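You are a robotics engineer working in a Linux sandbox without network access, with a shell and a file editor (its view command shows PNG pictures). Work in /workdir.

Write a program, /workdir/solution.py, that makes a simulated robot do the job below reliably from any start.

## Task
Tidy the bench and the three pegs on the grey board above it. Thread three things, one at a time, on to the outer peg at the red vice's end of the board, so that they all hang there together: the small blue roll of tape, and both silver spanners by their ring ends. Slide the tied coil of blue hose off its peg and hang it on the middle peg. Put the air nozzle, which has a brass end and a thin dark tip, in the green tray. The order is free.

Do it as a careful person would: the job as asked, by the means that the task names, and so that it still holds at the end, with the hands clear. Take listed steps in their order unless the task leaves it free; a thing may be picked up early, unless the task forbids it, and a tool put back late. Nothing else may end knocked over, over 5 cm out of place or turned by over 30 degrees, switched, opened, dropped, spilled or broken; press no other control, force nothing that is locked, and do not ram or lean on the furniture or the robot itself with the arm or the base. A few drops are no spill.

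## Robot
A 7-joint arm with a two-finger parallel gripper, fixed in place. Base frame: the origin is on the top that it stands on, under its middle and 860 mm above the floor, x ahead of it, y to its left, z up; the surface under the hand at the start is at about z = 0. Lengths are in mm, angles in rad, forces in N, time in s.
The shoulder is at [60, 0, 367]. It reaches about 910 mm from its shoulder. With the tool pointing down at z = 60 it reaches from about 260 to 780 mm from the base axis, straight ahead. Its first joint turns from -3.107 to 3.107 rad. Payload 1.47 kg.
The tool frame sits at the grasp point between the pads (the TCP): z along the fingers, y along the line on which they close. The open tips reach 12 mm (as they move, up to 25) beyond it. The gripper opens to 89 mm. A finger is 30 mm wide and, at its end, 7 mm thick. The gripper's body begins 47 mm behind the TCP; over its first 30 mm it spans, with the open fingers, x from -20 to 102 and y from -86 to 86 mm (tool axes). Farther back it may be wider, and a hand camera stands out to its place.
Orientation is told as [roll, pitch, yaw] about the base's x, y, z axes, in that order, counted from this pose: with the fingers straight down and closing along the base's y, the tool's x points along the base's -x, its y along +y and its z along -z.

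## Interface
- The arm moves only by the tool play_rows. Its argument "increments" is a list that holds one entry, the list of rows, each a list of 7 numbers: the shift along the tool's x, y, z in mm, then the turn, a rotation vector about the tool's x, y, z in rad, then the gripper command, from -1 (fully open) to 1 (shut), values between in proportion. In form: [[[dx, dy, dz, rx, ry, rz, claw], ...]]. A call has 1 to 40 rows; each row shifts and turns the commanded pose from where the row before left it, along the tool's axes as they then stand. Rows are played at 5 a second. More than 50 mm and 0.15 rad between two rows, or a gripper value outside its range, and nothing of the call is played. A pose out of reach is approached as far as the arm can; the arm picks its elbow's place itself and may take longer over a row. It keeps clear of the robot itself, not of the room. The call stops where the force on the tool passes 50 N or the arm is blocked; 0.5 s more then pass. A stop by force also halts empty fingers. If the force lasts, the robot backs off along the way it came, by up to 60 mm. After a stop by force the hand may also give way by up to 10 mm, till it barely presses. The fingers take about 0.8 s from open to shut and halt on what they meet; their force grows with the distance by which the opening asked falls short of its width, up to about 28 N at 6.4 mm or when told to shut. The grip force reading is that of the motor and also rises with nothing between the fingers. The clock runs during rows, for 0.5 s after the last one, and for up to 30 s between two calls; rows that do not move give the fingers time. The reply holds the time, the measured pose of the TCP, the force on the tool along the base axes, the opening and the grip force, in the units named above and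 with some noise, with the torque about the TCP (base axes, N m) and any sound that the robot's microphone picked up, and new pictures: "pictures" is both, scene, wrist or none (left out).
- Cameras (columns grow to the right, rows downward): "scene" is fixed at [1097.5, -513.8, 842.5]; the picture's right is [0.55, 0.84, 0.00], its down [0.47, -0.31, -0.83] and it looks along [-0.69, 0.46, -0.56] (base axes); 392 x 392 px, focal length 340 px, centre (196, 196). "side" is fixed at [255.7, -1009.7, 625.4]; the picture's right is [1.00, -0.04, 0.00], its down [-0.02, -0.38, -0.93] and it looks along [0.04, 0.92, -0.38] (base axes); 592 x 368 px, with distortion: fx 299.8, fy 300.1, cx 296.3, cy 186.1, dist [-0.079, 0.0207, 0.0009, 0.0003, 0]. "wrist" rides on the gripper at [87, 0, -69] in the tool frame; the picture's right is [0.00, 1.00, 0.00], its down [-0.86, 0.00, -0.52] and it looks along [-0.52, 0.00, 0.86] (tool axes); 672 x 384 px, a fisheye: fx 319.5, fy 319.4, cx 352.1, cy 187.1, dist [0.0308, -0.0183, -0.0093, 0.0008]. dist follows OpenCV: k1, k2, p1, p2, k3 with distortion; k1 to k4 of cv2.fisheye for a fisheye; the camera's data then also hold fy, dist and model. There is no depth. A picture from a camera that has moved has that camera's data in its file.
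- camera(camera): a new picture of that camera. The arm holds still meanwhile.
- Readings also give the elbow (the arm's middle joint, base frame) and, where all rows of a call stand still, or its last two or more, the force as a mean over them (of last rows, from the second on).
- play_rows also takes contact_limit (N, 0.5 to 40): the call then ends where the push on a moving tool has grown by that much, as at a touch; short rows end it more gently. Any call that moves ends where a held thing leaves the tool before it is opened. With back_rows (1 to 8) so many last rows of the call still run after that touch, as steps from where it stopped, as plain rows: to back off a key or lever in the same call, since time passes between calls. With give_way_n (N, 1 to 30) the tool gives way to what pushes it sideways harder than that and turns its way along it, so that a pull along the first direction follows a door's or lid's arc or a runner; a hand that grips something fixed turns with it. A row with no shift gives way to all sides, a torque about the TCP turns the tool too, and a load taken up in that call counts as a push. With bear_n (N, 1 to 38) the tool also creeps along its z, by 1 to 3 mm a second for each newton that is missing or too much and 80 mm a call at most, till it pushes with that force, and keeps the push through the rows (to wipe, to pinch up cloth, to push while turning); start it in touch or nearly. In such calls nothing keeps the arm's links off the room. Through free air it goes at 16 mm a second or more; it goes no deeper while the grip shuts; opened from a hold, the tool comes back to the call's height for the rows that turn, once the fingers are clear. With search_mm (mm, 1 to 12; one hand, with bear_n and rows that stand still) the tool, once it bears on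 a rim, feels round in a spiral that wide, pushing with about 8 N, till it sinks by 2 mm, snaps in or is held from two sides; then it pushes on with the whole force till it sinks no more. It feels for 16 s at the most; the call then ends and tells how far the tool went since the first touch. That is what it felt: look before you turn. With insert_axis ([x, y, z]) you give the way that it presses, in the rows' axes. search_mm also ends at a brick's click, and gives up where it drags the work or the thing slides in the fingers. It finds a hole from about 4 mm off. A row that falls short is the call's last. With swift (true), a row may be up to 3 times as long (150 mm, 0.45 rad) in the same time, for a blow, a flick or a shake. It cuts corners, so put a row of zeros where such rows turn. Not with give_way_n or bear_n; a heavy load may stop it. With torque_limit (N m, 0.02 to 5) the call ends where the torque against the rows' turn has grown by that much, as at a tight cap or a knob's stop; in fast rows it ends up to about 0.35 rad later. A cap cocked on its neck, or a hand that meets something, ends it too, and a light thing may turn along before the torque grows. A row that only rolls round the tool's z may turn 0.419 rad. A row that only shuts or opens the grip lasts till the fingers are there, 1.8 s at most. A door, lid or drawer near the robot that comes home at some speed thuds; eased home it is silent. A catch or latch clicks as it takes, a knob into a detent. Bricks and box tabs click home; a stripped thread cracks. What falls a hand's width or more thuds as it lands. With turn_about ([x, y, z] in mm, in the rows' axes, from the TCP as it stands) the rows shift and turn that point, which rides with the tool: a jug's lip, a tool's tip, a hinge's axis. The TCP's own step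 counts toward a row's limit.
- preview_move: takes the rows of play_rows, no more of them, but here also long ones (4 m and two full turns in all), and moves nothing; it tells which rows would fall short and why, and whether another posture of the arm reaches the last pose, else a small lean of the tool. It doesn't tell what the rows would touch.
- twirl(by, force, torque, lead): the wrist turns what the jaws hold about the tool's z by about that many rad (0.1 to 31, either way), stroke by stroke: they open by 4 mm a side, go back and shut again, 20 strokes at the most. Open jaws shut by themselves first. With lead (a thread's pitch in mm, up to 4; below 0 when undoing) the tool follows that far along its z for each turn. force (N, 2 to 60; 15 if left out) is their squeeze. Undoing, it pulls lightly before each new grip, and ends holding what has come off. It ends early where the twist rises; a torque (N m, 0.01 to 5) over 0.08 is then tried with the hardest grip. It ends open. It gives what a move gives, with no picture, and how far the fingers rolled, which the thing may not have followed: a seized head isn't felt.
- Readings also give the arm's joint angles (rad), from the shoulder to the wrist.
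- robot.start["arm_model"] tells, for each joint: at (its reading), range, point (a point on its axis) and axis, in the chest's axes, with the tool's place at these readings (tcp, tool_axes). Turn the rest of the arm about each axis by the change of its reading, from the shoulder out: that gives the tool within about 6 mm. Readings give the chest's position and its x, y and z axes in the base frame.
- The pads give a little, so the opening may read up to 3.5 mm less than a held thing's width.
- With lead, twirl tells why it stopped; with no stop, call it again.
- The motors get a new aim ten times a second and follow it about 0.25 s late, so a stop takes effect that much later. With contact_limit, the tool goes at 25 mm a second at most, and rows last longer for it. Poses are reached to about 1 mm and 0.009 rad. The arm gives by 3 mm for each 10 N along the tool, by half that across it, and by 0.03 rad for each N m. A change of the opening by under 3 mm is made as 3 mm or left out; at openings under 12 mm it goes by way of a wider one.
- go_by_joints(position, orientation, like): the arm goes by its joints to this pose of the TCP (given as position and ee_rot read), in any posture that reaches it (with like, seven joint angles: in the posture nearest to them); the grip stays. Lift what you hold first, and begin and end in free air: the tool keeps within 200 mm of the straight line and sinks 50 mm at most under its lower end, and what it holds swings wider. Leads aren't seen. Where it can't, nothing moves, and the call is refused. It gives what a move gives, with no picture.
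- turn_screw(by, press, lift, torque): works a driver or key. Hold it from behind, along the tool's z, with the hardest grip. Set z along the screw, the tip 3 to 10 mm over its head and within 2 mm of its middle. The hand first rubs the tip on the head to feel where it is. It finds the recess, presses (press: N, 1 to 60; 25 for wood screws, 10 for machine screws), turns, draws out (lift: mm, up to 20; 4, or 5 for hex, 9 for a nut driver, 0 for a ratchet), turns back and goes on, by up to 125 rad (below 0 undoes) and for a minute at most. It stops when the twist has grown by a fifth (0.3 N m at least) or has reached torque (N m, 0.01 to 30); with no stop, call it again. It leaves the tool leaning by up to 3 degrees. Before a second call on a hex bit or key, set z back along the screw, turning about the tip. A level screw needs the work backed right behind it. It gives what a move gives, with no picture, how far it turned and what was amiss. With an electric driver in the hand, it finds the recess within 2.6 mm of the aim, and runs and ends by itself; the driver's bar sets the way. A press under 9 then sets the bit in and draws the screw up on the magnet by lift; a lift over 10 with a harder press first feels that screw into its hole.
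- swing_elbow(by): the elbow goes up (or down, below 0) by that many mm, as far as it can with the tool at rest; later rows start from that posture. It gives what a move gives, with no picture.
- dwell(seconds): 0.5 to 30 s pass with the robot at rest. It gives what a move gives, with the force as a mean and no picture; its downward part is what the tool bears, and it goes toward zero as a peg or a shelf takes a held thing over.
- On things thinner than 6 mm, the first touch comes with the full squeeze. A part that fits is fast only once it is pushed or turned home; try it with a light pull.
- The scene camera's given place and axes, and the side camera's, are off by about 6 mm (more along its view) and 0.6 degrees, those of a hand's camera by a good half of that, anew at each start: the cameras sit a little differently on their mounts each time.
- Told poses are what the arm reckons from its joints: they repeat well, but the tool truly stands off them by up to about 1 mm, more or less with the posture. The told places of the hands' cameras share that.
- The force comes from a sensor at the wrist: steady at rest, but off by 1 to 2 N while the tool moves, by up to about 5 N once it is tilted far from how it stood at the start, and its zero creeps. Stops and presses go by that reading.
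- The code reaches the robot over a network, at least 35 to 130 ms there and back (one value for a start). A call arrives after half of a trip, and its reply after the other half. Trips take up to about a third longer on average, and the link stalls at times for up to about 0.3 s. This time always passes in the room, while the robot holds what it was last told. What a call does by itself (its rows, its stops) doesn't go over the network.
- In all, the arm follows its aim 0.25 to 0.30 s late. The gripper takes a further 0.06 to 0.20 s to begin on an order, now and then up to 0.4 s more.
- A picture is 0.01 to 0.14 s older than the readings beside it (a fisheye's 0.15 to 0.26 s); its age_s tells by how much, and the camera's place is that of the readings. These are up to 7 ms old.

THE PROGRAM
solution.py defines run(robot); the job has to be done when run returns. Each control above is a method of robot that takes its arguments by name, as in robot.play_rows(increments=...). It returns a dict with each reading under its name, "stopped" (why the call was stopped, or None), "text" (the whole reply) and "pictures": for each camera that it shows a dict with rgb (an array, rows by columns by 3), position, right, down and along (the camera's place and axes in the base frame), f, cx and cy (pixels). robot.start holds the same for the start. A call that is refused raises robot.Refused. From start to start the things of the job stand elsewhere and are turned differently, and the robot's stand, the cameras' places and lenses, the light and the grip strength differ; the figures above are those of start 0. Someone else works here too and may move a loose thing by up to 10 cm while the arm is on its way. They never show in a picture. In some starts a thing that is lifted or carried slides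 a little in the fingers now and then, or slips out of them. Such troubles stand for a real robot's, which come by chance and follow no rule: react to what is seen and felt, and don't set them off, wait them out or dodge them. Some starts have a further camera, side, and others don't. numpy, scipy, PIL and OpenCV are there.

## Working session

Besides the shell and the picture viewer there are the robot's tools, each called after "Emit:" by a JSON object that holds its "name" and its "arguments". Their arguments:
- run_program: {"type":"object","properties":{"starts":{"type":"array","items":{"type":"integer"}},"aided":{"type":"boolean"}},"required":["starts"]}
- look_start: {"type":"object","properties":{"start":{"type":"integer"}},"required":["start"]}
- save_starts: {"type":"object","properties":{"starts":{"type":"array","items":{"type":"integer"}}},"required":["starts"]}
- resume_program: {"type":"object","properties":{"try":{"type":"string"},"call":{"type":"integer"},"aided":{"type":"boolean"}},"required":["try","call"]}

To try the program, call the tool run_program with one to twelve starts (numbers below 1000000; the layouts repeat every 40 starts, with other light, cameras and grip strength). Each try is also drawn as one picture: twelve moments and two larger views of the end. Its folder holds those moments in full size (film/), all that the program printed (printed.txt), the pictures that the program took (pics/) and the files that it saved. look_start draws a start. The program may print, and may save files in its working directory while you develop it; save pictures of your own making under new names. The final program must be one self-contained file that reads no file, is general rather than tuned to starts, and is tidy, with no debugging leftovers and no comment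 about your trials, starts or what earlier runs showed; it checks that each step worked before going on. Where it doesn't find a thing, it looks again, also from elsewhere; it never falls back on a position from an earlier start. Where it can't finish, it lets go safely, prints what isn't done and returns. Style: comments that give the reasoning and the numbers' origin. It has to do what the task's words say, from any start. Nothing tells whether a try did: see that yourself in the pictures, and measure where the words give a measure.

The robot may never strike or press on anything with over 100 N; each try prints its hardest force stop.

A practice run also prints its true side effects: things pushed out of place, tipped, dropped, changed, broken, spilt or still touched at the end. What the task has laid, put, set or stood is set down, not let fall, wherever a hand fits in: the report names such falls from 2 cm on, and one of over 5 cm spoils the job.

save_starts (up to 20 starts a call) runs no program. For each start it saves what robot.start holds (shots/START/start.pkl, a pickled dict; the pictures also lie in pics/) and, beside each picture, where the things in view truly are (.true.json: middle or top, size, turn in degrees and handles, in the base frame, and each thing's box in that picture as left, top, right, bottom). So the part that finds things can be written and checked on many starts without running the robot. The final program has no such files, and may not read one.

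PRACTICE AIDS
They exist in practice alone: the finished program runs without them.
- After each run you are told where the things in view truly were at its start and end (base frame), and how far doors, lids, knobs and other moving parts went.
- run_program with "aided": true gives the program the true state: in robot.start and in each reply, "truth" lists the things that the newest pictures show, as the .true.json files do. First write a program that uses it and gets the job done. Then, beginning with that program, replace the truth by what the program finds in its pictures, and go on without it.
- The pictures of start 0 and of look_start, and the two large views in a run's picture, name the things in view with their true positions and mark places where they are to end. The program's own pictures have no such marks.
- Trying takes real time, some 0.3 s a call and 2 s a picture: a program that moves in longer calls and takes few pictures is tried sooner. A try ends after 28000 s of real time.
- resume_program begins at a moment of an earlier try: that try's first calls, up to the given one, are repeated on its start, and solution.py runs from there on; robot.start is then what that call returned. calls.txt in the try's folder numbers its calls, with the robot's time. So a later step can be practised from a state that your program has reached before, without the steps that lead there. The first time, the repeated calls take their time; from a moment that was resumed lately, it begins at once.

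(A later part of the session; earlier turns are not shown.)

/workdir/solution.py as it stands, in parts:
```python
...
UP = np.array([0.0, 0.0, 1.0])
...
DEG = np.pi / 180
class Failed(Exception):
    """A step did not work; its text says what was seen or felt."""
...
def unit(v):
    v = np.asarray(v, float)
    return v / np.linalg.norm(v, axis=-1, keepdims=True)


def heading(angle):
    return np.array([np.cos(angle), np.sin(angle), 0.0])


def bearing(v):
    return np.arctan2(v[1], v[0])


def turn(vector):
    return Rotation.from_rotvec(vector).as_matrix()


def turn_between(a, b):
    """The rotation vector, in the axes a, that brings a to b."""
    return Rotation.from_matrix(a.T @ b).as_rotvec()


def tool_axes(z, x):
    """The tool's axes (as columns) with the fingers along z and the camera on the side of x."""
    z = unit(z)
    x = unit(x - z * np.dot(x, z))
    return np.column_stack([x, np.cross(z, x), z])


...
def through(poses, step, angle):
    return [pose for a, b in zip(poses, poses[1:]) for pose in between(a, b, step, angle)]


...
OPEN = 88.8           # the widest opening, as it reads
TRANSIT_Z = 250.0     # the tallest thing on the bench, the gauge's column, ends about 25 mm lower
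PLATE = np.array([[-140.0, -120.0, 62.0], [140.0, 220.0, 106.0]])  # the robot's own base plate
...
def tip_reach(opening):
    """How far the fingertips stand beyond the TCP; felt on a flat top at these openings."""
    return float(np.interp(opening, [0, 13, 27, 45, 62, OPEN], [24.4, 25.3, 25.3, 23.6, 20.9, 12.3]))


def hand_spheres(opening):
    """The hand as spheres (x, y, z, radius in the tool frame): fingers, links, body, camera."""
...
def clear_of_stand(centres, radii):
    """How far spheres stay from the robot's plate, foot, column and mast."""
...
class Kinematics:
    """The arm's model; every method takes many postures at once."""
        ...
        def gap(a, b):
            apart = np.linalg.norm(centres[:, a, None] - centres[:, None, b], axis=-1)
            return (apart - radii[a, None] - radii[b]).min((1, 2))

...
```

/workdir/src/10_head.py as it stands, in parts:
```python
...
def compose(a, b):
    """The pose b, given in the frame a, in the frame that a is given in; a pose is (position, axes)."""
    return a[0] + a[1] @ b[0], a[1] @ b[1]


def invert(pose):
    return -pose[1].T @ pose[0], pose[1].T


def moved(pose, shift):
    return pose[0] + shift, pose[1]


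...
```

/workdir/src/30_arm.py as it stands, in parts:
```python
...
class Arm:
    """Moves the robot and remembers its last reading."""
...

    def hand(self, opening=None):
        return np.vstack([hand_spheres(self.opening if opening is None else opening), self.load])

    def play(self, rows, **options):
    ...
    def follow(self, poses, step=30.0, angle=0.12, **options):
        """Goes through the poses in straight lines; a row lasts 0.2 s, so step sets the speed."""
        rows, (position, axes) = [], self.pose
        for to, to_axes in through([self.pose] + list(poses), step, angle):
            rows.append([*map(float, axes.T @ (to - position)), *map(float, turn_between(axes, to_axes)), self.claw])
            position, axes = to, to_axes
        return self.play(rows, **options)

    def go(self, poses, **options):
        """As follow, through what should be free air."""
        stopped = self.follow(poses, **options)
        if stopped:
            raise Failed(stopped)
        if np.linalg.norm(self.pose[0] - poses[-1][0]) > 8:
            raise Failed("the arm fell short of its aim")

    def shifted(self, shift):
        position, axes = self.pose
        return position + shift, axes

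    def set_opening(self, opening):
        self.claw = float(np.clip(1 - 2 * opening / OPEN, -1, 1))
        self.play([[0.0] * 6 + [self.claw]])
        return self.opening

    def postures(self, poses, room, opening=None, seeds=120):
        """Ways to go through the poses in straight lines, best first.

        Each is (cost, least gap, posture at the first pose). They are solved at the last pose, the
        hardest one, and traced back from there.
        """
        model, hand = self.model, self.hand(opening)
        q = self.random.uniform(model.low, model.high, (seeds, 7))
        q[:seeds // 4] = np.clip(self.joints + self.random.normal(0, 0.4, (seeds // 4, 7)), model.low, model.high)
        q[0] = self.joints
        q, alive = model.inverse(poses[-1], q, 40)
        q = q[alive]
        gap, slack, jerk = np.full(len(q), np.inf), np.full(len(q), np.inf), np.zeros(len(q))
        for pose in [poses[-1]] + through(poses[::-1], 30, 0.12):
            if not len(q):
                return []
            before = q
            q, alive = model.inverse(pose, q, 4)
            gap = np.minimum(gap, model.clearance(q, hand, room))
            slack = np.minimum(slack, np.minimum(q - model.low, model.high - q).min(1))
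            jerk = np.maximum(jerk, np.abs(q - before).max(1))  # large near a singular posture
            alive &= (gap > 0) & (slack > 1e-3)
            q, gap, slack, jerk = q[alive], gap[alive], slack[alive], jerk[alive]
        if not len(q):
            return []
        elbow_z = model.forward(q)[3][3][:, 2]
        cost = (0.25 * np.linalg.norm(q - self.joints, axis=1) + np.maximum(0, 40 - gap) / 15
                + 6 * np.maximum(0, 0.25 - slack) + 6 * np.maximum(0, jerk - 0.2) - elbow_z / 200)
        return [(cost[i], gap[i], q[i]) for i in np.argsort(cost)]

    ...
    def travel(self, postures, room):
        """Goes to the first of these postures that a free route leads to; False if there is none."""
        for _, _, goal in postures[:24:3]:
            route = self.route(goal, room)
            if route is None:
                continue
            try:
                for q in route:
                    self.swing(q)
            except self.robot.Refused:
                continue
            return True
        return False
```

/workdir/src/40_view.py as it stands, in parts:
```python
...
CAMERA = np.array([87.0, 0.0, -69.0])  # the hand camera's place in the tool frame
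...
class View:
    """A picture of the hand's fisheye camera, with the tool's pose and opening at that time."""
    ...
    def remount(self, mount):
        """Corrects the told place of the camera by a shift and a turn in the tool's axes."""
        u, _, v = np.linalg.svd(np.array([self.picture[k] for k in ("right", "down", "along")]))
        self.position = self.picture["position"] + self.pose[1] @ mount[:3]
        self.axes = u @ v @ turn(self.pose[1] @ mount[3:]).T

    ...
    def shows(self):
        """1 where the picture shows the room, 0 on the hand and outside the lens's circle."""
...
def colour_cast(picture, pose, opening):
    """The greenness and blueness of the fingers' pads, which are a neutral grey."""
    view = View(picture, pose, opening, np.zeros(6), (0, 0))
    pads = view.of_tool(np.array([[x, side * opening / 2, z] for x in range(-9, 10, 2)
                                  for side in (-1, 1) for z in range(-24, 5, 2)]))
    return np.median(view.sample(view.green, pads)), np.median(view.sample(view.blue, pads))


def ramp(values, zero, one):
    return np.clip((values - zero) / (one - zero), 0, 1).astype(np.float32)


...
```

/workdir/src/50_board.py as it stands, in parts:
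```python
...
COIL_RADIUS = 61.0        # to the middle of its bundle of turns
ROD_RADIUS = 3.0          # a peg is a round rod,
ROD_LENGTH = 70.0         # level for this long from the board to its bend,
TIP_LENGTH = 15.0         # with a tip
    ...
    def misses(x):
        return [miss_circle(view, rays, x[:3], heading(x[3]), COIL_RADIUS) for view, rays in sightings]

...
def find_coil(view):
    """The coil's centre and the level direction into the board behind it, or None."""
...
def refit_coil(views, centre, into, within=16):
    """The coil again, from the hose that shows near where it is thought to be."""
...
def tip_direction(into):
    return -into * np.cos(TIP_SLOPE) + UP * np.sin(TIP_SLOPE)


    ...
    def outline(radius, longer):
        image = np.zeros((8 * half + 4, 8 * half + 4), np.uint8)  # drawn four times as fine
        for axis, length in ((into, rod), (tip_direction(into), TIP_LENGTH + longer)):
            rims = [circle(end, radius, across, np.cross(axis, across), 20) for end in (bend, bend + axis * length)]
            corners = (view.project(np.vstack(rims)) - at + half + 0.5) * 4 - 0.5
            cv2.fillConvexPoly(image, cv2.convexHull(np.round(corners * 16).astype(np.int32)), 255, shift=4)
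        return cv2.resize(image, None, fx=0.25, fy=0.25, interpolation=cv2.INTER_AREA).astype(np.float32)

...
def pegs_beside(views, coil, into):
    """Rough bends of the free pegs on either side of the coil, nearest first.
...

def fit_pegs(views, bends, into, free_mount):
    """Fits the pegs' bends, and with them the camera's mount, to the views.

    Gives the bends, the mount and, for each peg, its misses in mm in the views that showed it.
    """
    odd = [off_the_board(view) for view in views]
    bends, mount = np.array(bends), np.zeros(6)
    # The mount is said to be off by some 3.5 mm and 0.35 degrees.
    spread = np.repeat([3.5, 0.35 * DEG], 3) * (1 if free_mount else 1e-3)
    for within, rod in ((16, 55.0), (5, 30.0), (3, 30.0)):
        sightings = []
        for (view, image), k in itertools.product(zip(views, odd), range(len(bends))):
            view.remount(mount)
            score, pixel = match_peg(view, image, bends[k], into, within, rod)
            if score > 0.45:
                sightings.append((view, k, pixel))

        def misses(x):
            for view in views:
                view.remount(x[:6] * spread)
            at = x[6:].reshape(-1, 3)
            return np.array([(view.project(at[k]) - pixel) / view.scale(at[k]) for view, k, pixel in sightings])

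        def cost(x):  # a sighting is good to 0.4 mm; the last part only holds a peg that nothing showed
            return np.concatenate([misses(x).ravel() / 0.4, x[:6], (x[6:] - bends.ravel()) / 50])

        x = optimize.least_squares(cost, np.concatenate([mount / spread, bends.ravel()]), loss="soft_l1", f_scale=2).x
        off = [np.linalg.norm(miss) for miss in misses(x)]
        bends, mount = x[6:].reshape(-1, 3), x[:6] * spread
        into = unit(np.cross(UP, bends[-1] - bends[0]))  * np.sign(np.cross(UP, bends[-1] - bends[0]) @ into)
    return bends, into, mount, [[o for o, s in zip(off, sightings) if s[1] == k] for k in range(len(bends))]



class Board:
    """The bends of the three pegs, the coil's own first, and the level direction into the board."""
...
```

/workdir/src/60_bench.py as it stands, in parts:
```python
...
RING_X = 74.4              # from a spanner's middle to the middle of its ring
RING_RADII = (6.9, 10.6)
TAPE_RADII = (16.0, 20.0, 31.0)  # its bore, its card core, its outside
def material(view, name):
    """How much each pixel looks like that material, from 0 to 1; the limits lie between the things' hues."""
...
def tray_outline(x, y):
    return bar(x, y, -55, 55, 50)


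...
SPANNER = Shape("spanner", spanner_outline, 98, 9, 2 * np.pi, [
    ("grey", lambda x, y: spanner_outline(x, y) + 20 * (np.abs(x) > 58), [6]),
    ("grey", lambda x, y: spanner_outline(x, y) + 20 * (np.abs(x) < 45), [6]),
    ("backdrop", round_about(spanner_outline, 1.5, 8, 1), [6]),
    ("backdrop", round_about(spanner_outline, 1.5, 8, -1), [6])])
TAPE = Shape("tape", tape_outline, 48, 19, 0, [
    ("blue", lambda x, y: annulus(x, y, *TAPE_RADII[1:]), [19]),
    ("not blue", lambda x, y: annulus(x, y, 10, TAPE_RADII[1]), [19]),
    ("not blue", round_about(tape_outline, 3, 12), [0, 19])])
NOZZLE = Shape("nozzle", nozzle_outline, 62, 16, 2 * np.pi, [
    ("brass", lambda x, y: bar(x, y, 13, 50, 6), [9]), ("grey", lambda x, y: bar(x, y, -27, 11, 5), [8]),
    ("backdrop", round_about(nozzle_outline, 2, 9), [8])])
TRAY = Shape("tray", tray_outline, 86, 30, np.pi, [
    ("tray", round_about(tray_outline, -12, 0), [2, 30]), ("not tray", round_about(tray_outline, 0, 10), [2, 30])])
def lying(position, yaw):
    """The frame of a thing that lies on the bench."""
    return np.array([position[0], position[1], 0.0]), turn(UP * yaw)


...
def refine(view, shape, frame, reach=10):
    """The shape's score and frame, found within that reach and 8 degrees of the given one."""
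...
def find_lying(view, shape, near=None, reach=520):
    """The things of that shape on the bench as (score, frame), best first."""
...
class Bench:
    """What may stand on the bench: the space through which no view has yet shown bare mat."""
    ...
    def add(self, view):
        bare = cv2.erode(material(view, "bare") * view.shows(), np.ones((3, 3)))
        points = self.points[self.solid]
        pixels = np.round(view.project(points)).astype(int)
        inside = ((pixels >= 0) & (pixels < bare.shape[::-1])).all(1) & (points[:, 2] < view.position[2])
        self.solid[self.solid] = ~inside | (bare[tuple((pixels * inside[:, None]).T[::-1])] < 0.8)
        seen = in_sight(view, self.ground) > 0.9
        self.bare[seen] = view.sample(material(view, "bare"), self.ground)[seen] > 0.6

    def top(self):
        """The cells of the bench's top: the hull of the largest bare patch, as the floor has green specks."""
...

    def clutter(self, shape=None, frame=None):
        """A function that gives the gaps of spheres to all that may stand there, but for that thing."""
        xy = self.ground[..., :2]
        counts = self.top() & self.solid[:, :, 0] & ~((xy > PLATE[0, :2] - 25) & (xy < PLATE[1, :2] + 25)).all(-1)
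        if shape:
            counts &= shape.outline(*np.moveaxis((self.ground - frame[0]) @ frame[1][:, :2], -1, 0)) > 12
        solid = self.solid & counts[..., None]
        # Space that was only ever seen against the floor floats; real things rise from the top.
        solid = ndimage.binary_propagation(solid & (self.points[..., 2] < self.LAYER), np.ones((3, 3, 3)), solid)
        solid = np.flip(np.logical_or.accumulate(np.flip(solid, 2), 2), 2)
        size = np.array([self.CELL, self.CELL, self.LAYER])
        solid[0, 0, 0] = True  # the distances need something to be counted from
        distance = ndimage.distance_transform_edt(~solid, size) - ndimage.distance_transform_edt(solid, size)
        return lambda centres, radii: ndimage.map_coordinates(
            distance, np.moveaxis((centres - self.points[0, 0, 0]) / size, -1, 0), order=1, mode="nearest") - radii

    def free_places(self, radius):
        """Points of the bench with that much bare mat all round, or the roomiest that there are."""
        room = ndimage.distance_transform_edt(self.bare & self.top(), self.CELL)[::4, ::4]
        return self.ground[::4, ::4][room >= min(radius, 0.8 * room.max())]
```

View /workdir/dev/a.png

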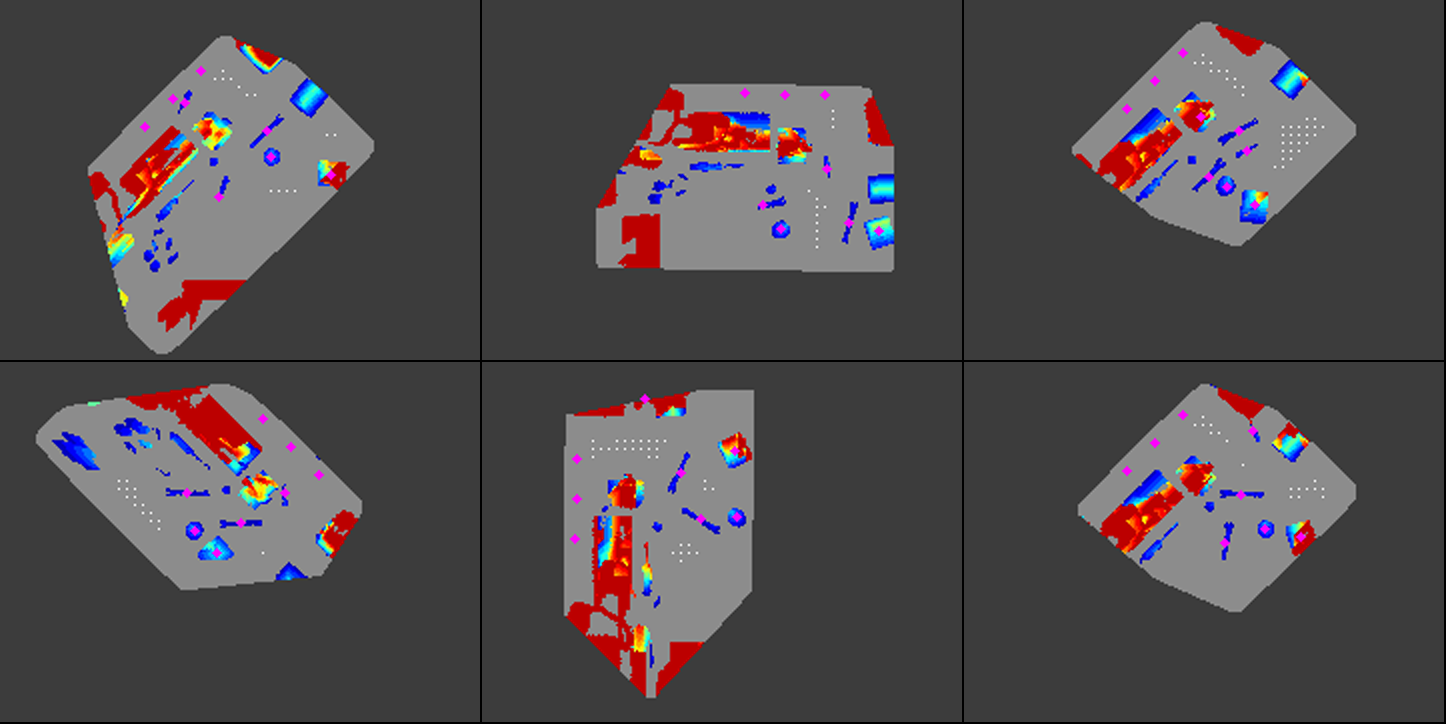

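```bash
cd /workdir; python3 - <<'EOF'
p='src/60_bench.py'; s=open(p).read()
s=s.replace('''        bare = cv2.erode(material(view, "bare") * view.shows(), np.ones((3, 3)))
''','''        bare = material(view, "bare") * view.shows()
        if bare.max() > 0.8:  # the gauge's column has the mat's hue, but is darker
            bare = cv2.erode(bare * (view.light > np.median(view.light[bare > 0.8]) - 0.4), np.ones((3, 3)))
''')
old=s[s.index("    def clutter("):s.index("        # Space that was only")]
new='''    def clutter(self, known):
        """A function that gives the gaps of spheres to all that may stand there.

        Known things are (shape, frame, the height to which it counts).
        """
        xy = self.ground[..., :2]
        counts = self.top() & self.solid[:, :, 0] & ~((xy > PLATE[0, :2] - 25) & (xy < PLATE[1, :2] + 25)).all(-1)
        solid = self.solid & counts[..., None]
        for shape, frame, height in known:
            near = shape.outline(*np.moveaxis((self.ground - frame[0]) @ frame[1][:, :2], -1, 0)) < 14
            solid[near] &= self.points[0, 0, :, 2] < height
'''
s=s.replace(old,new)
open(p,'w').write(s)

p='src/30_arm.py'; s=open(p).read()
s=s.replace('''    def shifted(self, shift):
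        position, axes = self.pose
        return position + shift, axes

    def set_opening(self, opening):
        self.claw = float(np.clip(1 - 2 * opening / OPEN, -1, 1))
        self.play([[0.0] * 6 + [self.claw]])
        return self.opening

    def postures(self, poses, room, opening=None, seeds=120):''','''    def touch(self, shift, step, limit):
        """Creeps by that shift; True if it met something on the way."""
        return bool(self.follow([moved(self.pose, shift)], step=step, contact_limit=limit))

    def rest(self, **options):
        self.play([[0.0] * 6 + [self.claw]], **options)

    def set_opening(self, opening):
        self.claw = float(np.clip(1 - 2 * opening / OPEN, -1, 1))
        self.rest()
        return self.opening

    def postures(self, poses, room, hand=None, seeds=120):''')
s=s.replace("model, hand = self.model, self.hand(opening)\n","model, hand = self.model, self.hand() if hand is None else hand\n")
s=s.replace('''    def hand(self, opening=None):
        return np.vstack([hand_spheres(self.opening if opening is None else opening), self.load])
''','''    def hand(self):
        return np.vstack([hand_spheres(self.opening), self.load])
''')
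s=s.replace("Each is (cost, least gap, posture at the first pose). They","Each is (cost, posture at the first pose, posture at the last). They")
s=s.replace("        q = q[alive]\n        gap,","        q = last = q[alive]\n        gap,")
s=s.replace("q, gap, slack, jerk = q[alive], gap[alive], slack[alive], jerk[alive]","q, last, gap, slack, jerk = (x[alive] for x in (q, last, gap, slack, jerk))")
s=s.replace("return [(cost[i], gap[i], q[i]) for i in np.argsort(cost)]","return [(cost[i], q[i], last[i]) for i in np.argsort(cost)]")
s=s.replace("for _, _, goal in postures[:24:3]:","for _, goal, _ in postures[:24:3]:")
open(p,'w').write(s)

p='src/40_view.py'; s=open(p).read()
s=s.replace('''def ramp(values''','''class Eye:
    """Takes the hand camera's pictures and keeps what is known of its mount and colours."""

    def __init__(self, arm):
        self.arm, self.mount = arm, np.zeros(6)
        self.cast = colour_cast(arm.reading["pictures"]["wrist"], arm.pose, arm.opening)

    def last(self):
        return View(self.arm.reading["pictures"]["wrist"], self.arm.pose, self.arm.opening, self.mount, self.cast)

    def look(self):
        self.arm.rest(pictures="wrist")  # a picture is up to 0.26 s old, so the arm first comes to rest
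        return self.last()


def camera_pose(place, azimuth, pitch):
    """The tool's pose with its camera at that place, uppermost, and the fingers that far below level."""
    axes = turn(UP * azimuth) @ turn([0, pitch, 0]) @ tool_axes(heading(0), UP)
    return place - axes @ CAMERA, axes


def ramp(values''')
open(p,'w').write(s)
EOF
cat > src/70_grips.py <<'EOF'

# ------------------------------------------------------- ways to grip, to put down and to hang

TOOL_DOWN = np.diag([1.0, -1.0, -1.0])  # the tool's axes in the frame of a thing that it grips from above
WIDTHS = {SPANNER: (7, 17), NOZZLE: (7, 20), TAPE: (54, 66)}  # the opening reads so on a good grip


class Way:
    """A straight-line path of the tool, what it costs, and the shape of the hand on it."""

    def __init__(self, cost, path, hand, **notes):
        self.cost, self.path, self.hand = cost, path, hand
        self.postures = []
        vars(self).update(notes)

    def spheres(self):
        poses = self.path[:1] + through(self.path, 60, 1.0)
        return np.array([position + self.hand[:, :3] @ axes.T for position, axes in poses]), self.hand[:, 3]


def carried(shape, held):
    """The spheres of a thing whose frame in the tool's is held."""
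    spheres = shape.spheres()
    return np.column_stack([held[0] + spheres[:, :3] @ held[1].T, spheres[:, 3]])


def held_as(shape, along, lean, flipped):
    """The frame, in the tool's, of a thing gripped that far along it by fingertips 1 mm above the bench.

    A lean above zero points the fingers toward the camera's side, and one corner of them comes lowest.
    """
    axes = turn(UP * np.pi * flipped) @ TOOL_DOWN @ turn([0, lean, 0])
    tip = tip_reach(np.mean(WIDTHS[shape]))
    pinch = axes @ [-np.clip(lean / (30 * DEG), -1, 1) * 12, 0, tip]
    lowest = min((axes @ [x, 0, tip])[2] for x in (-15, 15))
    return invert((np.array([along - pinch[0], 0, 1 - lowest]), axes))


def grips(shape):
    """Ways to hold a thing, as (cost, its frame in the tool's, whether it can be hung or laid so)."""
    # A spanner is hung with its ring on the camera's side, far enough from the fingers to be seen
    # whole. The nozzle's brass end is the better one to see.
    alongs = {SPANNER: (20, 35, 5, -15, -45), NOZZLE: (0, 22, -17), TAPE: (0,)}[shape]
    for (k, along), lean, flipped in itertools.product(enumerate(alongs), (0, 15, -15, 30, -30, 45, 57), (0, 1)):
        if not (flipped and shape is TAPE):
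            fit = shape is not SPANNER or (not flipped and along > 0 and lean >= -15)
            yield 0.4 * k + abs(lean) / 20 + 0.7 * flipped, held_as(shape, along, lean * DEG, flipped), fit


def approaches(pose, back, board):
    """Paths down to a pose on the bench, with their costs; back is the way that the fingers leave it."""
    def above(low):
        return moved(low, UP * (TRANSIT_Z + 60 - low[0][2]))

    near = moved(pose, 70 * back)
    yield 0.0, [above(near), near, pose]
    if board and board.gaps(above(near)[0], False) < 160:  # the hand comes in under the pegs
        yield 0.3, [moved(above(near), -100 * board.into), near, pose]
    if np.linalg.norm(pose[0][:2]) < 330:  # a thing that reaches under the plate is first drawn out
        out = 70 * unit((pose[0] - np.clip(pose[0], PLATE[0], PLATE[1])) * [1, 1, 0] + 1e-3 * pose[0] * [1, 1, 0])
        low = moved(pose, 12 * UP)
        yield 0.6, [above(moved(near, out)), moved(near, out), moved(low, out), low, pose]


def ways_to_grip(shape, frame, board):
    """The ways to grip a lying thing; a bar that is met askew turns to the closing pads."""
    skews = np.arange(0, 360, 20) if shape is TAPE else np.array([0, 20, -20, 40, -40])
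    for (cost, held, fit), skew in itertools.product(grips(shape), skews * DEG):
        askew = 0 if shape is TAPE else abs(skew)
        opening = min(WIDTHS[shape][1] / np.cos(askew) + 30 * np.tan(askew) + 16, OPEN - 4)
        grip = invert(held)  # the thing turns about the place where it is pinched
        pivot = np.array([(grip[0] + grip[1][:, 2] * tip_reach(10))[0] * (askew > 0), 0, 0])
        on_thing = compose((pivot - turn(UP * skew) @ pivot, turn(UP * skew)), grip)
        pose = compose(frame, on_thing)
        hand = np.vstack([hand_spheres(opening), carried(shape, held)])
        for extra, path in approaches(pose, -pose[1][:, 2], board):
            yield Way(cost + extra + askew / (12 * DEG) + 3 * (not fit), path, hand,
                      held=held, fit=fit, opening=opening, on_thing=on_thing)


def ways_to_put(frames, held, hand, board):
    """The ways to bring a held thing straight down to one of these (cost, frame)."""
    for cost, frame in frames:
        for extra, path in approaches(compose(frame, invert(held)), UP, board):
            yield Way(cost + extra, path, hand, frame=frame)


def places_in_tray(tray):
    """The nozzle is as long as the tray is wide, so it goes along a diagonal; being round, it may be rolled."""
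    for diagonal, aside, roll, pitch in itertools.product((42, 138, 222, 318), (0, 6, -6),
                                                          (0, 15, -15, 30, -30, 42, -42), (0, 9, -9)):
        axes = tray[1] @ turn(UP * (diagonal + aside) * DEG) @ turn([0, pitch * DEG, 0]) @ turn([roll * DEG, 0, 0])
        middle = tray[0] + UP * (11 + 50 * np.sin(abs(pitch) * DEG))  # the floor is 3 thick, the nozzle's radius 8
        yield abs(aside) / 10 + abs(roll) / 15 + abs(pitch) / 5, (middle - 8 * axes[:, 2], axes)


def tray_gaps(tray, centres):
    """Distances to the tray's walls."""
    x, y, z = np.moveaxis((centres - tray[0]) @ tray[1], -1, 0)
    return np.hypot(np.maximum(np.abs(tray_outline(x, y) + 1.5) - 1.5, 0), np.maximum(z - TRAY.thickness, 0))


def hole_in(shape, held):
    """The frame of a held thing's hole: x points up when it hangs, z back out of the board."""
    return compose(held, (np.array([RING_X if shape is SPANNER else 0, 0, shape.thickness / 2]), np.eye(3)))


def threading(hole, bend, into, depth, roll=0.0):
    """The tool's poses that lead a hole along a peg's axis, from before the board to that far behind the bend.

    The hole is square to the rod, nearly so to the tip, and halfway between at the bend.
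    """
    tip, level = tip_direction(into), tool_axes(-into, UP) @ turn(UP * roll)
    across = np.cross(UP, into)
    stations = [(bend - 75 * into + 30 * UP, 0), (bend + (TIP_LENGTH + 16) * tip, 30), (bend + (TIP_LENGTH - 5) * tip, 30),
                (bend + 0.5 * UP, 18), (bend + 8 * into, 5), (bend + depth * into, 0)]
    return [compose((point, turn(across * pitch * DEG) @ level), invert(hole)) for point, pitch in stations]
EOF
cat > src/80_job.py <<'EOF'

# ------------------------------------------------------------------------------------ the job

SURE = {SPANNER: 0.55, TAPE: 0.68, NOZZLE: 0.55, TRAY: 0.55}  # look-alikes score about 0.1 less at the most


class Job:
    def __init__(self, robot):
        self.arm = Arm(robot)
        self.eye = Eye(self.arm)
        self.bench = Bench()
        self.board = self.coil = self.peg = None
        self.seen = {shape: [] for shape in SURE}  # (score, frame) of what lies on the bench
        self.held = None

    # ---- planning

    def room(self, low=False, near=False):
        """The gaps of spheres to the room: low lets them down to the bench, near between the pegs."""
        def gaps(centres, radii):
            if self.board:
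                ahead = self.board.gaps(centres, near)
            elif self.coil:
                ahead = (self.coil[0] - centres) @ self.coil[1] - 90
            else:  # nothing is known yet, so the arm stays about as close as it started
                ahead = 470 - np.linalg.norm(centres[..., :2], axis=-1)
            floor = np.where(radii > 15, 0, -99) if low else TRANSIT_Z  # fingers and loads may touch the bench
            return np.minimum(ahead, centres[..., 2] - floor) - radii
        return gaps

    def visit(self, pose, near=False):
        room = self.room(near=near)
        return self.arm.travel(self.arm.postures([pose], room), room)

    def choose(self, ways, room, clutter=None, accept=lambda way: True, enough=5):
        """The best few of the ways that the arm can go, best first; nearness to clutter only costs."""
        def crowding(centres, radii):
            return max(0, 15 - clutter(centres, radii).min()) / 6 if clutter else 0

        clear = []
        for way in ways:
            centres, radii = way.spheres()
            if min(room(centres, radii).min(), clear_of_stand(centres, radii).min()) > 0:
                clear.append((way.cost + crowding(centres, radii), way))
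        good = []
        for cost, way in sorted(clear, key=lambda c: c[0]):
            if len(good) == enough:
                break
            way.postures = self.arm.postures(way.path, room, way.hand, seeds=40)
            if way.postures and accept(way):
                centres, radii = self.arm.model.spheres(way.postures[0][2], way.hand)
                links = slice(Kinematics.FOREARM.start, Kinematics.HAND)
                good.append((cost + way.postures[0][0] + crowding(centres[:, links], radii[links]), way))
        return [way for _, way in sorted(good, key=lambda g: g[0])]

    def begin(self, ways, room):
        """Goes to the start of the first of these ways that can be come to, and gives that way."""
        for way in ways:
            if self.arm.travel(self.arm.postures(way.path, room, way.hand, seeds=200) or way.postures, self.room()):
                return way
        raise Failed("no way leads there")

    # ---- the board

    def find_board(self):
        arm = self.arm
        self.coil = self.coil or find_coil(self.eye.look())
        arm.set_opening(8)  # open fingers would stand in the way near the pegs
        axis = arm.model.shoulder * [1, 1, 0]
        first = bearing(arm.pose[0] - axis)
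        for (height, pitch), aside in itertools.product(((680, 20), (560, 0)), (0, 65, -65, 130, -130, 180)):
            azimuth = first + aside * DEG
            if not self.coil and self.visit(camera_pose(axis + 270 * heading(azimuth) + height * UP, azimuth, pitch * DEG)):
                self.coil = find_coil(self.eye.look())
        if not self.coil:
            raise Failed("the coil is not to be seen")

        views, pegs = [], []
        for aside, back, up in ((0, 260, 200), (240, 230, 160), (-240, 230, 160), (120, 240, 100), (-120, 240, 100)):
            centre, into = self.coil
            place = centre + aside * np.cross(into, UP) - back * into + up * UP
            if self.visit(camera_pose(place, bearing(into), 12 * DEG)):
                views.append(self.eye.look())
                self.coil = refit_coil(views, centre, into, 25)[:2]
                pegs = pegs_beside([views[0], views[-1]], *self.coil) if len(views) > 1 else []
            if len(pegs) >= 2 and np.linalg.norm(pegs[1] + self.coil[0] - 2 * pegs[0]) < 100:  # evenly spaced
                break
        else:
            self.coil = None
            raise Failed("the two free pegs are not to be seen")
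        (middle, outer), into, _, _ = fit_pegs(views, pegs[:2], self.coil[1], self.eye.mount)
        self.board = Board([2 * middle - outer, middle, outer], into)
        self.measure_peg(2, views)

    def measure_peg(self, index, views=()):
        """Looks at an outer peg from close by and from several sides, which also gives the camera's mount."""
        board, views = self.board, list(views)
        self.arm.set_opening(8)
        close = 0
        for aside, up in ((-40, 20), (-40, 45), (0, 40), (40, 45), (40, 20), (-20, 25), (20, 25), (-55, 30), (55, 30)):
            azimuth = bearing(board.into) + aside * DEG
            place = board.bends[index] + 140 * (UP * np.sin(up * DEG) - heading(azimuth) * np.cos(up * DEG))
            if close < 5 and self.visit(camera_pose(place, azimuth - aside * DEG / 2, (up - 20) * DEG), near=True):
                views.append(self.eye.look())
                close += 1
        (middle, outer), into, mount, misses = fit_pegs(views, board.bends[[1, index]], board.into, None)
        if sum(miss < 1.5 for miss in misses[1]) < 3:
            raise Failed("the peg could not be measured")
        board.bends[[1, index]], self.eye.mount = (middle, outer), mount
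        self.board, self.peg = Board(board.bends, into), index

    def look_at_coil(self, centre):
        """The coil near that centre, seen from two sides, or None."""
        views, into = [], self.board.into
        for aside, back in ((0, 190), (25, 190), (-25, 190), (45, 170), (-45, 170)):
            azimuth = bearing(into) + aside * DEG
            if len(views) < 2 and self.visit(camera_pose(centre - back * heading(azimuth) + 110 * UP, azimuth, 0)):
                views.append(self.eye.look())
        centre, into, quality = refit_coil(views, *refit_coil(views, centre, into, 30)[:2])
        return (centre, into) if quality > 0.7 else None

    def move_coil(self):
        arm, board = self.arm, self.board
        into, room = board.into, self.room(near=True)
        coil = self.look_at_coil(self.coil[0])
        if not coil:
            raise Failed("the coil does not hang where it did")
        centre, normal = coil
        # It hangs by the inside of its top turn; 28 mm higher, the peg's tip passes well inside it.
        lift, sag = 28 * UP, UP * (centre - board.bends[1])[2]
        out = lift - into * ((centre - board.bends[1]) @ into + 55)
        hung = board.bends[1] + into * ROD_LENGTH / 2 + sag
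        before = hung + lift - into * (ROD_LENGTH / 2 + 55)

        # The bundle is gripped at a side, where the coil's weight cannot tip it, and just off the ties.
        ways = []
        for at, pitch, yaw in itertools.product((25, -25, 155, 205), (0, 20, -20, 40), (0, 20, -20)):
            radial = np.cross(normal, UP) * np.cos(at * DEG) + UP * np.sin(at * DEG)
            axes = tool_axes(normal, UP - radial * radial[2]) @ turn([yaw * DEG, 0, 0]) @ turn([0, -pitch * DEG, 0])
            grip = (centre + COIL_RADIUS * radial - 10 * axes[:, 2], axes)
            shifts = (-110 * into, 0, lift, out, before - centre, hung + lift - centre, hung - centre, hung - centre - 110 * into)
            ways.append(Way(abs(pitch) / 20 + abs(yaw) / 10, [moved(grip, s) for s in shifts], hand_spheres(44)))
        arm.set_opening(44)
        path = self.begin(self.choose(ways, room), room).path
        arm.go(path[1:2], step=8, contact_limit=4)
        if not 3 < arm.set_opening(0) < 16:
            raise Failed("the fingers missed the coil")
        self.held = "coil"
        arm.go(path[2:4], step=6, contact_limit=5)
        arm.go(path[4:5], step=12)

        now, _, quality = refit_coil([self.eye.look()], before, normal, 25)
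        slid = now - before if quality > 0.4 else 0
        arm.go([moved(pose, -slid) for pose in path[4:6]], step=6, contact_limit=4)
        arm.go([moved(path[6], 8 * UP - slid)], step=4, contact_limit=4)
        if not arm.touch(-22 * UP, 1.2, 2):
            raise Failed("the coil did not come to rest on the middle peg")
        self.let_go(44)
        arm.go([moved(arm.pose, -110 * into)], step=12)
        self.coil = self.look_at_coil(hung) or (hung, into)

    def let_go(self, opening):
        self.arm.set_opening(opening)
        self.held, self.arm.load = None, np.zeros((0, 4))

    # ---- the bench

    def note(self, view, shapes, near=None, reach=520):
        """Enters what a view shows of the bench."""
        self.bench.add(view)
        for shape in shapes:
            for score, frame in find_lying(view, shape, near, reach):
                same = [s for s in self.seen[shape] if np.linalg.norm(s[1][0] - frame[0]) < 28]
                if score > max([SURE[shape]] + [s[0] for s in same]):
                    self.seen[shape] = [s for s in self.seen[shape] if all(s is not o for o in same)] + [(score, frame)]
            self.seen[shape].sort(key=lambda s: -s[0])

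    def survey(self, wanted, aside=0.0):
        """Looks over the bench, round the robot from the board on, till as many things as wanted are seen."""
        axis = self.arm.model.shoulder * [1, 1, 0]
        first = bearing(self.board.into) if self.board else bearing(self.arm.pose[0] - axis)
        sense = np.sign(np.cross(self.board.into, self.board.across)[2]) if self.board else 1
        self.arm.set_opening(OPEN)
        for k, turned in enumerate((45, 90, 135, 0, -45, 180, -90, -135)):
            if k >= 3 and all(len(self.seen[shape]) >= count for shape, count in wanted.items()):
                break
            azimuth = first + sense * (turned * DEG + aside)
            # The camera looks 31 degrees back toward the robot; the fingers lean out to make up for it.
            for radius, pitch in ((400, 80), (620, 60))[::1 - 2 * (k % 2)]:
                for nearer in (0, 80, 160):
                    if self.visit(camera_pose(axis + (radius - nearer) * heading(azimuth) + 490 * UP, azimuth, pitch * DEG)):
                        self.note(self.eye.look(), SURE)
                        break

    def spot(self, shape, frame, reach):
        """Looks again for a thing near where it was; gives its frame now, or None, and notes that."""
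        self.seen[shape] = [s for s in self.seen[shape] if np.linalg.norm(s[1][0] - frame[0]) > 28]
        view = self.eye.look()
        self.bench.add(view)
        found = [f for f in find_lying(view, shape, frame[0], reach) if f[0] > SURE[shape]]
        if not found:
            return None
        score, frame = min(found, key=lambda f: np.linalg.norm(f[1][0] - frame[0]))
        self.seen[shape] = [(score, frame)] + [s for s in self.seen[shape] if np.linalg.norm(s[1][0] - frame[0]) > 28]
        return frame

    def locate(self, shape):
        """The frame of a thing of that shape; the bench is looked over again if none is known."""
        for aside in (22 * DEG, 0):
            if not self.seen[shape]:
                self.survey({shape: 1}, aside)
        if not self.seen[shape]:
            raise Failed(f"no {shape.name} is to be seen on the bench")
        return self.seen[shape][0][1]

    def clutter(self, without):
        return self.bench.clutter([(shape, frame, 0 if frame is without else shape.thickness)
                                   for shape, seen in self.seen.items() for _, frame in seen])

    def come_to(self, shape, plan):
        """Goes down to just above a thing, on a way that plan(frame) gives; looks twice, for it may be moved.

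        Gives the way, as corrected by the closest look.
        """
        arm, way = self.arm, None
        for _ in range(6):
            frame = self.locate(shape)
            way = plan(frame)
            for reach, allowed in ((130, 6), (30, 9)):
                now = self.spot(shape, frame, reach)
                change = now and displacement(shape, frame, now)
                if not now or np.linalg.norm(change[0] + change[1] @ frame[0] - frame[0]) > allowed or abs(bearing(change[1][:, 0])) > 8 * DEG:
                    break
                way.path[1:], frame = [compose(change, pose) for pose in way.path[1:]], now
                if reach == 30:
                    return way
                if not self.held:
                    arm.set_opening(way.opening)
                arm.go(way.path[1:2], step=10, contact_limit=5)
            if reach == 30:
                arm.go(way.path[:1])
        raise Failed(f"the {shape.name} was never where it had been seen")

    def settle(self, path, sink):
        """Follows a path down and touches what is under its end; gives how much higher that was."""
        arm = self.arm
        arm.go(path[:-1] + [moved(path[-1], (9 - sink) * UP)], step=6, contact_limit=4)
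        if not arm.touch(-16 * UP, 1.5, 2.5):
            raise Failed("nothing was felt where the bench should be")
        return arm.pose[0][2] - path[-1][0][2] + sink

    def pick(self, shape, usable):
        """Takes a thing up; True if it is held in a way that usable(held) accepts."""
        arm, room, verdicts = self.arm, self.room(low=True), {}

        def fits(way):
            key = way.held[0].tobytes() + way.held[1].tobytes()
            if key not in verdicts:
                verdicts[key] = way.fit and usable(way.held)
            return verdicts[key]

        def plan(frame):
            arm.set_opening(OPEN)
            ways = list(ways_to_grip(shape, frame, self.board))
            return self.begin(self.choose(ways, room, self.clutter(frame), lambda way: not way.fit or fits(way)), room)

        way = self.come_to(shape, plan)
        # Closing, the fingertips move forward; open, they touch that much lower.
        sink = 1 + (tip_reach(np.mean(WIDTHS[shape])) - tip_reach(way.opening)) * -way.path[-1][1][2, 2]
        if self.settle(way.path[2:], sink) > 5:
            raise Failed(f"the fingers came down on something beside the {shape.name}")
        arm.follow([moved(arm.pose, max(sink, 1) * UP)])
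        low, high = WIDTHS[shape]
        if not low < arm.set_opening(0) < high:
            raise Failed(f"the fingers missed the {shape.name}")
        self.seen[shape].pop(0)
        self.held, arm.load = way.held, carried(shape, way.held)
        arm.go(way.path[-2:0:-1], step=8, contact_limit=8)
        self.check_grip(shape)
        arm.go(way.path[:1], step=15)
        return fits(way)

    def check_grip(self, shape):
        """Looks how the thing sits in the fingers now."""
        view = self.eye.look()
        low, high = WIDTHS[shape]
        if not low < self.arm.opening < high:
            raise Failed(f"the {shape.name} has slipped out of the fingers")
        score, frame = refine(view, shape, compose(view.pose, self.held), 16)
        if score > SURE[shape]:
            self.held = compose(invert(view.pose), frame)

    def set_down(self, way, opening):
        if self.settle(way.path[2:], 0) > 12:
            raise Failed("it came to rest too high")
        self.let_go(opening)
        self.arm.go(way.path[-2::-1], step=15)

    def move_to_free_place(self, shape):
        """Lays the held thing where there is room to grip it in any way."""
        axis, room = self.arm.model.shoulder * [1, 1, 0], self.room(low=True)
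        places = sorted(self.bench.free_places(115), key=lambda p: abs(np.linalg.norm(p - axis) - 450))[:12]
        frames = [(abs(np.linalg.norm(p - axis) - 450) / 100, lying(p, yaw * DEG)) for p in places for yaw in range(0, 360, 45)]
        ways = ways_to_put(frames, self.held, self.arm.hand(), self.board)
        way = self.begin(self.choose(ways, room, self.clutter(None)), room)
        self.arm.go(way.path[1:2], step=10, contact_limit=5)
        self.set_down(way, min(WIDTHS[shape][1] + 16, OPEN))
        self.seen[shape].insert(0, (1.0, way.frame))

    def take(self, shape, usable):
        if not self.pick(shape, usable):
            self.move_to_free_place(shape)
            if not self.pick(shape, usable):
                raise Failed(f"the {shape.name} cannot be gripped as it has to be")

    def ways_into_tray(self, tray, held, enough):
        def room(centres, radii):
            return np.minimum(self.room(low=True)(centres, radii), np.where(radii == 7.01, 99, tray_gaps(tray, centres) - radii))

        hand = np.vstack([hand_spheres(26), carried(NOZZLE, held)])
        clutter = self.clutter(tray) if enough > 1 else None
        return self.choose(ways_to_put(places_in_tray(tray), held, hand, self.board), room, clutter, enough=enough), room

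    def tidy_nozzle(self):
        self.take(NOZZLE, lambda held: bool(self.ways_into_tray(self.locate(TRAY), held, 1)[0]))

        def plan(tray):
            return self.begin(*self.ways_into_tray(tray, self.held, 5))

        way = self.come_to(TRAY, plan)
        before = self.held
        self.check_grip(NOZZLE)
        way.path[1:] = [compose(compose(pose, before), invert(self.held)) for pose in way.path[1:]]
        self.set_down(way, 26)

    # ---- the peg

    def ways_to_hang(self, shape, held, depth, enough):
        hand, bend = hand_spheres(WIDTHS[shape][1] + 10), self.board.bends[self.peg]
        ways = [Way(abs(roll) / 10, threading(hole_in(shape, held), bend, self.board.into, depth, roll * DEG), hand, roll=roll * DEG)
                for roll in ((0, 12, -12) if shape is SPANNER else (0, 25, -25, 60, -60))]
        return self.choose(ways, self.room(near=True), enough=enough)

    def hang(self, shape, depth):
        arm, into = self.arm, self.board.into
        self.take(shape, lambda held: bool(self.ways_to_hang(shape, held, depth, 1)))
        roll = self.begin(self.ways_to_hang(shape, self.held, depth, 3), self.room(near=True)).roll
        self.eye.look()
        hole = hole_in(shape, self.held)
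        path = threading(hole, self.board.bends[self.peg], into, depth, roll)
        arm.go(path[1:2], step=10)
        self.eye.look()
        arm.go(path[2:], step=2.5, angle=0.05, contact_limit=3)
        play = (RING_RADII[0] if shape is SPANNER else TAPE_RADII[0]) - ROD_RADIUS
        if not arm.touch(-(play + 6) * UP, 1.0, 2):
            raise Failed(f"the {shape.name} did not come to rest on the peg")
        self.let_go(WIDTHS[shape][1] + 14)
        arm.go([moved(arm.pose, -(depth + 60) * into)], step=10)
        self.eye.look()


def displacement(shape, was, now):
    """The least move, in the base frame, that brings a thing from one frame to the other."""
    angle = bearing(now[1][:, 0]) - bearing(was[1][:, 0])
    angle = (angle + shape.period / 2) % shape.period - shape.period / 2 if shape.period else 0
    return now[0] - turn(UP * angle) @ was[0], turn(UP * angle)


def run(robot):
    job = Job(robot)
    job.find_board()
    job.move_coil()
    job.survey({SPANNER: 2, TAPE: 1, NOZZLE: 1, TRAY: 1})
    job.tidy_nozzle()
    job.hang(SPANNER, 52)
    job.hang(SPANNER, 39)
    job.hang(TAPE, 18)
EOF
python3 - <<'EOF'
p='/workdir/src/50_board.py'; s=open(p).read()
s=s.replace("def fit_pegs(views, bends, into, free_mount):","def fit_pegs(views, bends, into, mount):")
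s=s.replace('''    """Fits the pegs' bends, and with them the camera's mount, to the views.

    Gives the bends, the mount and,''','''    """Fits two pegs' bends to the views, and with them the camera's mount unless that is given.

    Gives the bends, the way into the board, the mount and,''')
s=s.replace('''    bends, mount = np.array(bends), np.zeros(6)
    # The mount is said to be off by some 3.5 mm and 0.35 degrees.
    spread = np.repeat([3.5, 0.35 * DEG], 3) * (1 if free_mount else 1e-3)
''','''    # The mount is said to be off by some 3.5 mm and 0.35 degrees.
    spread = np.repeat([3.5, 0.35 * DEG], 3) * (1 if mount is None else 1e-3)
    bends, given = np.array(bends), np.zeros(6) if mount is None else mount
    mount = given
''')
s=s.replace("view.remount(x[:6] * spread)","view.remount(given + x[:6] * spread)")
s=s.replace("np.concatenate([mount / spread, bends.ravel()])","np.concatenate([(mount - given) / spread, bends.ravel()])")
s=s.replace("x[6:].reshape(-1, 3), x[:6] * spread","x[6:].reshape(-1, 3), given + x[:6] * spread")
open(p,'w').write(s)
p='/workdir/src/80_job.py'; s=open(p).read()
s=s.replace("np.where(radii == 7.01, 99, tray_gaps(tray, centres) - radii)","tray_gaps(tray, centres) - radii")
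open(p,'w').write(s)
EOF
cat > dev/hook.py <<'EOF'


# ---- DEV HOOKS
import pickle, sys, time, traceback
np.set_printoptions(suppress=True, precision=1, linewidth=200)
_views=[]; _stack=[]; _J=[None]
def _say(*a): print('%6.1f'%(_J[0].arm.reading.get('time',0) if _J[0] else 0),' '*len(_stack),*a,flush=True)
def _short(x):
    if isinstance(x,Shape): return x.name
    if isinstance(x,Way): return 'Way(%.1f end=%s z=%s n=%d)'%(x.cost,x.path[-1][0],np.round(x.path[-1][1][:,2]*100),len(x.path))
    if isinstance(x,tuple) and len(x)==2 and isinstance(x[1],np.ndarray) and x[1].shape==(3,3): return '%s/%.0f'%(x[0],bearing(x[1][:,0])/DEG)
    if isinstance(x,(tuple,list)): return '['+' '.join(_short(y) for y in x[:3])+']'
    if callable(x) or isinstance(x,(View,dict)) or hasattr(x,'__next__'): return ''
    if isinstance(x,float): return '%.2f'%x
    return str(x)
def _wrap(cls,name,args=True,pre=False):
    f=getattr(cls,name) if cls else globals()[name]
    def g(*a,**k):
        s=name+'('+(' '.join(_short(x) for x in a[1 if cls else 0:]) if args else '')+')'
        if pre: _say('>',s)
        _stack.append(name); t=time.process_time()
        try: r=f(*a,**k)
        except Exception as e:
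            _stack.pop(); _say('!',s,repr(e)); raise
        _stack.pop(); t=time.process_time()-t
        if not pre or r is not None: _say(s,'=',_short(r),'cpu%.0f'%t if t>3 else '')
        return r
    setattr(cls,name,g) if cls else globals().__setitem__(name,g)
_look=Eye.look
def look(self):
    v=_look(self); _views.append(dict(tag='/'.join(_stack),picture=v.picture,pose=v.pose,opening=v.opening,mount=self.mount,cast=self.cast,held=_J[0].held,truth=self.arm.reading.get('truth'),time=self.arm.reading['time'],board=_J[0].board and (_J[0].board.bends.copy(),_J[0].board.into))); return v
Eye.look=look
_play=Arm.play
def play(self,rows,**o):
    r=_play(self,rows,**o)
    if r: _say('stop:',r[:70],'F',self.force,'at',self.pose[0])
    return r
Arm.play=play
_init=Job.__init__
def init(self,robot): _J[0]=self; _init(self,robot)
Job.__init__=init
for n in 'find_board measure_peg move_coil survey pick tidy_nozzle hang move_to_free_place recover check_all thread'.split():
    if hasattr(Job,n): _wrap(Job,n,pre=True)
for n in 'spot settle look_at_coil'.split(): _wrap(Job,n)
for n in 'begin'.split(): _wrap(Job,n,False)
for n in 'fit_ring hanging'.split():
    if n in globals(): _wrap(None,n,False)
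_fit=fit_pegs
def fit_pegs(*a):
    r=_fit(*a); _say('pegs',r[0].tolist() and np.round(r[0],1).tolist(),'%.1f'%(bearing(r[1])/DEG),'mount',r[2][:3],np.round(r[2][3:]/DEG,2).tolist(),[np.round(m,1).tolist() for m in r[3]]); return r
_cg=Job.check_grip
def check_grip(self,shape,*a):
    h=self.held; r=_cg(self,shape,*a); _say('grip',shape.name,'w',self.arm.opening,'moved',self.held[0]-h[0],turn_between(h[1],self.held[1])/DEG); return r
Job.check_grip=check_grip
_sv=Job.survey
def survey(self,*a):
    _sv(self,*a); _say('seen',{k.name:['%.2f '%s+_short(f) for s,f in v] for k,v in self.seen.items()})
Job.survey=survey
_run=run
def run(robot):
    try: _run(robot)
    except Exception: print(traceback.format_exc()[-600:])
    finally:
        pickle.dump(_views,open('views.pkl','wb')); _say('END views',len(_views),'cpu %.0f'%time.process_time())
EOF
cat > dev/mk.sh <<'EOF'
cd /workdir; if [ "$1" = final ]; then cat src/*.py > solution.py; else cat src/*.py dev/hook.py > solution.py; fi; python3 -m py_compile solution.py && wc -l solution.py
EOF
sh dev/mk.sh
```

```text
1434 solution.py
```

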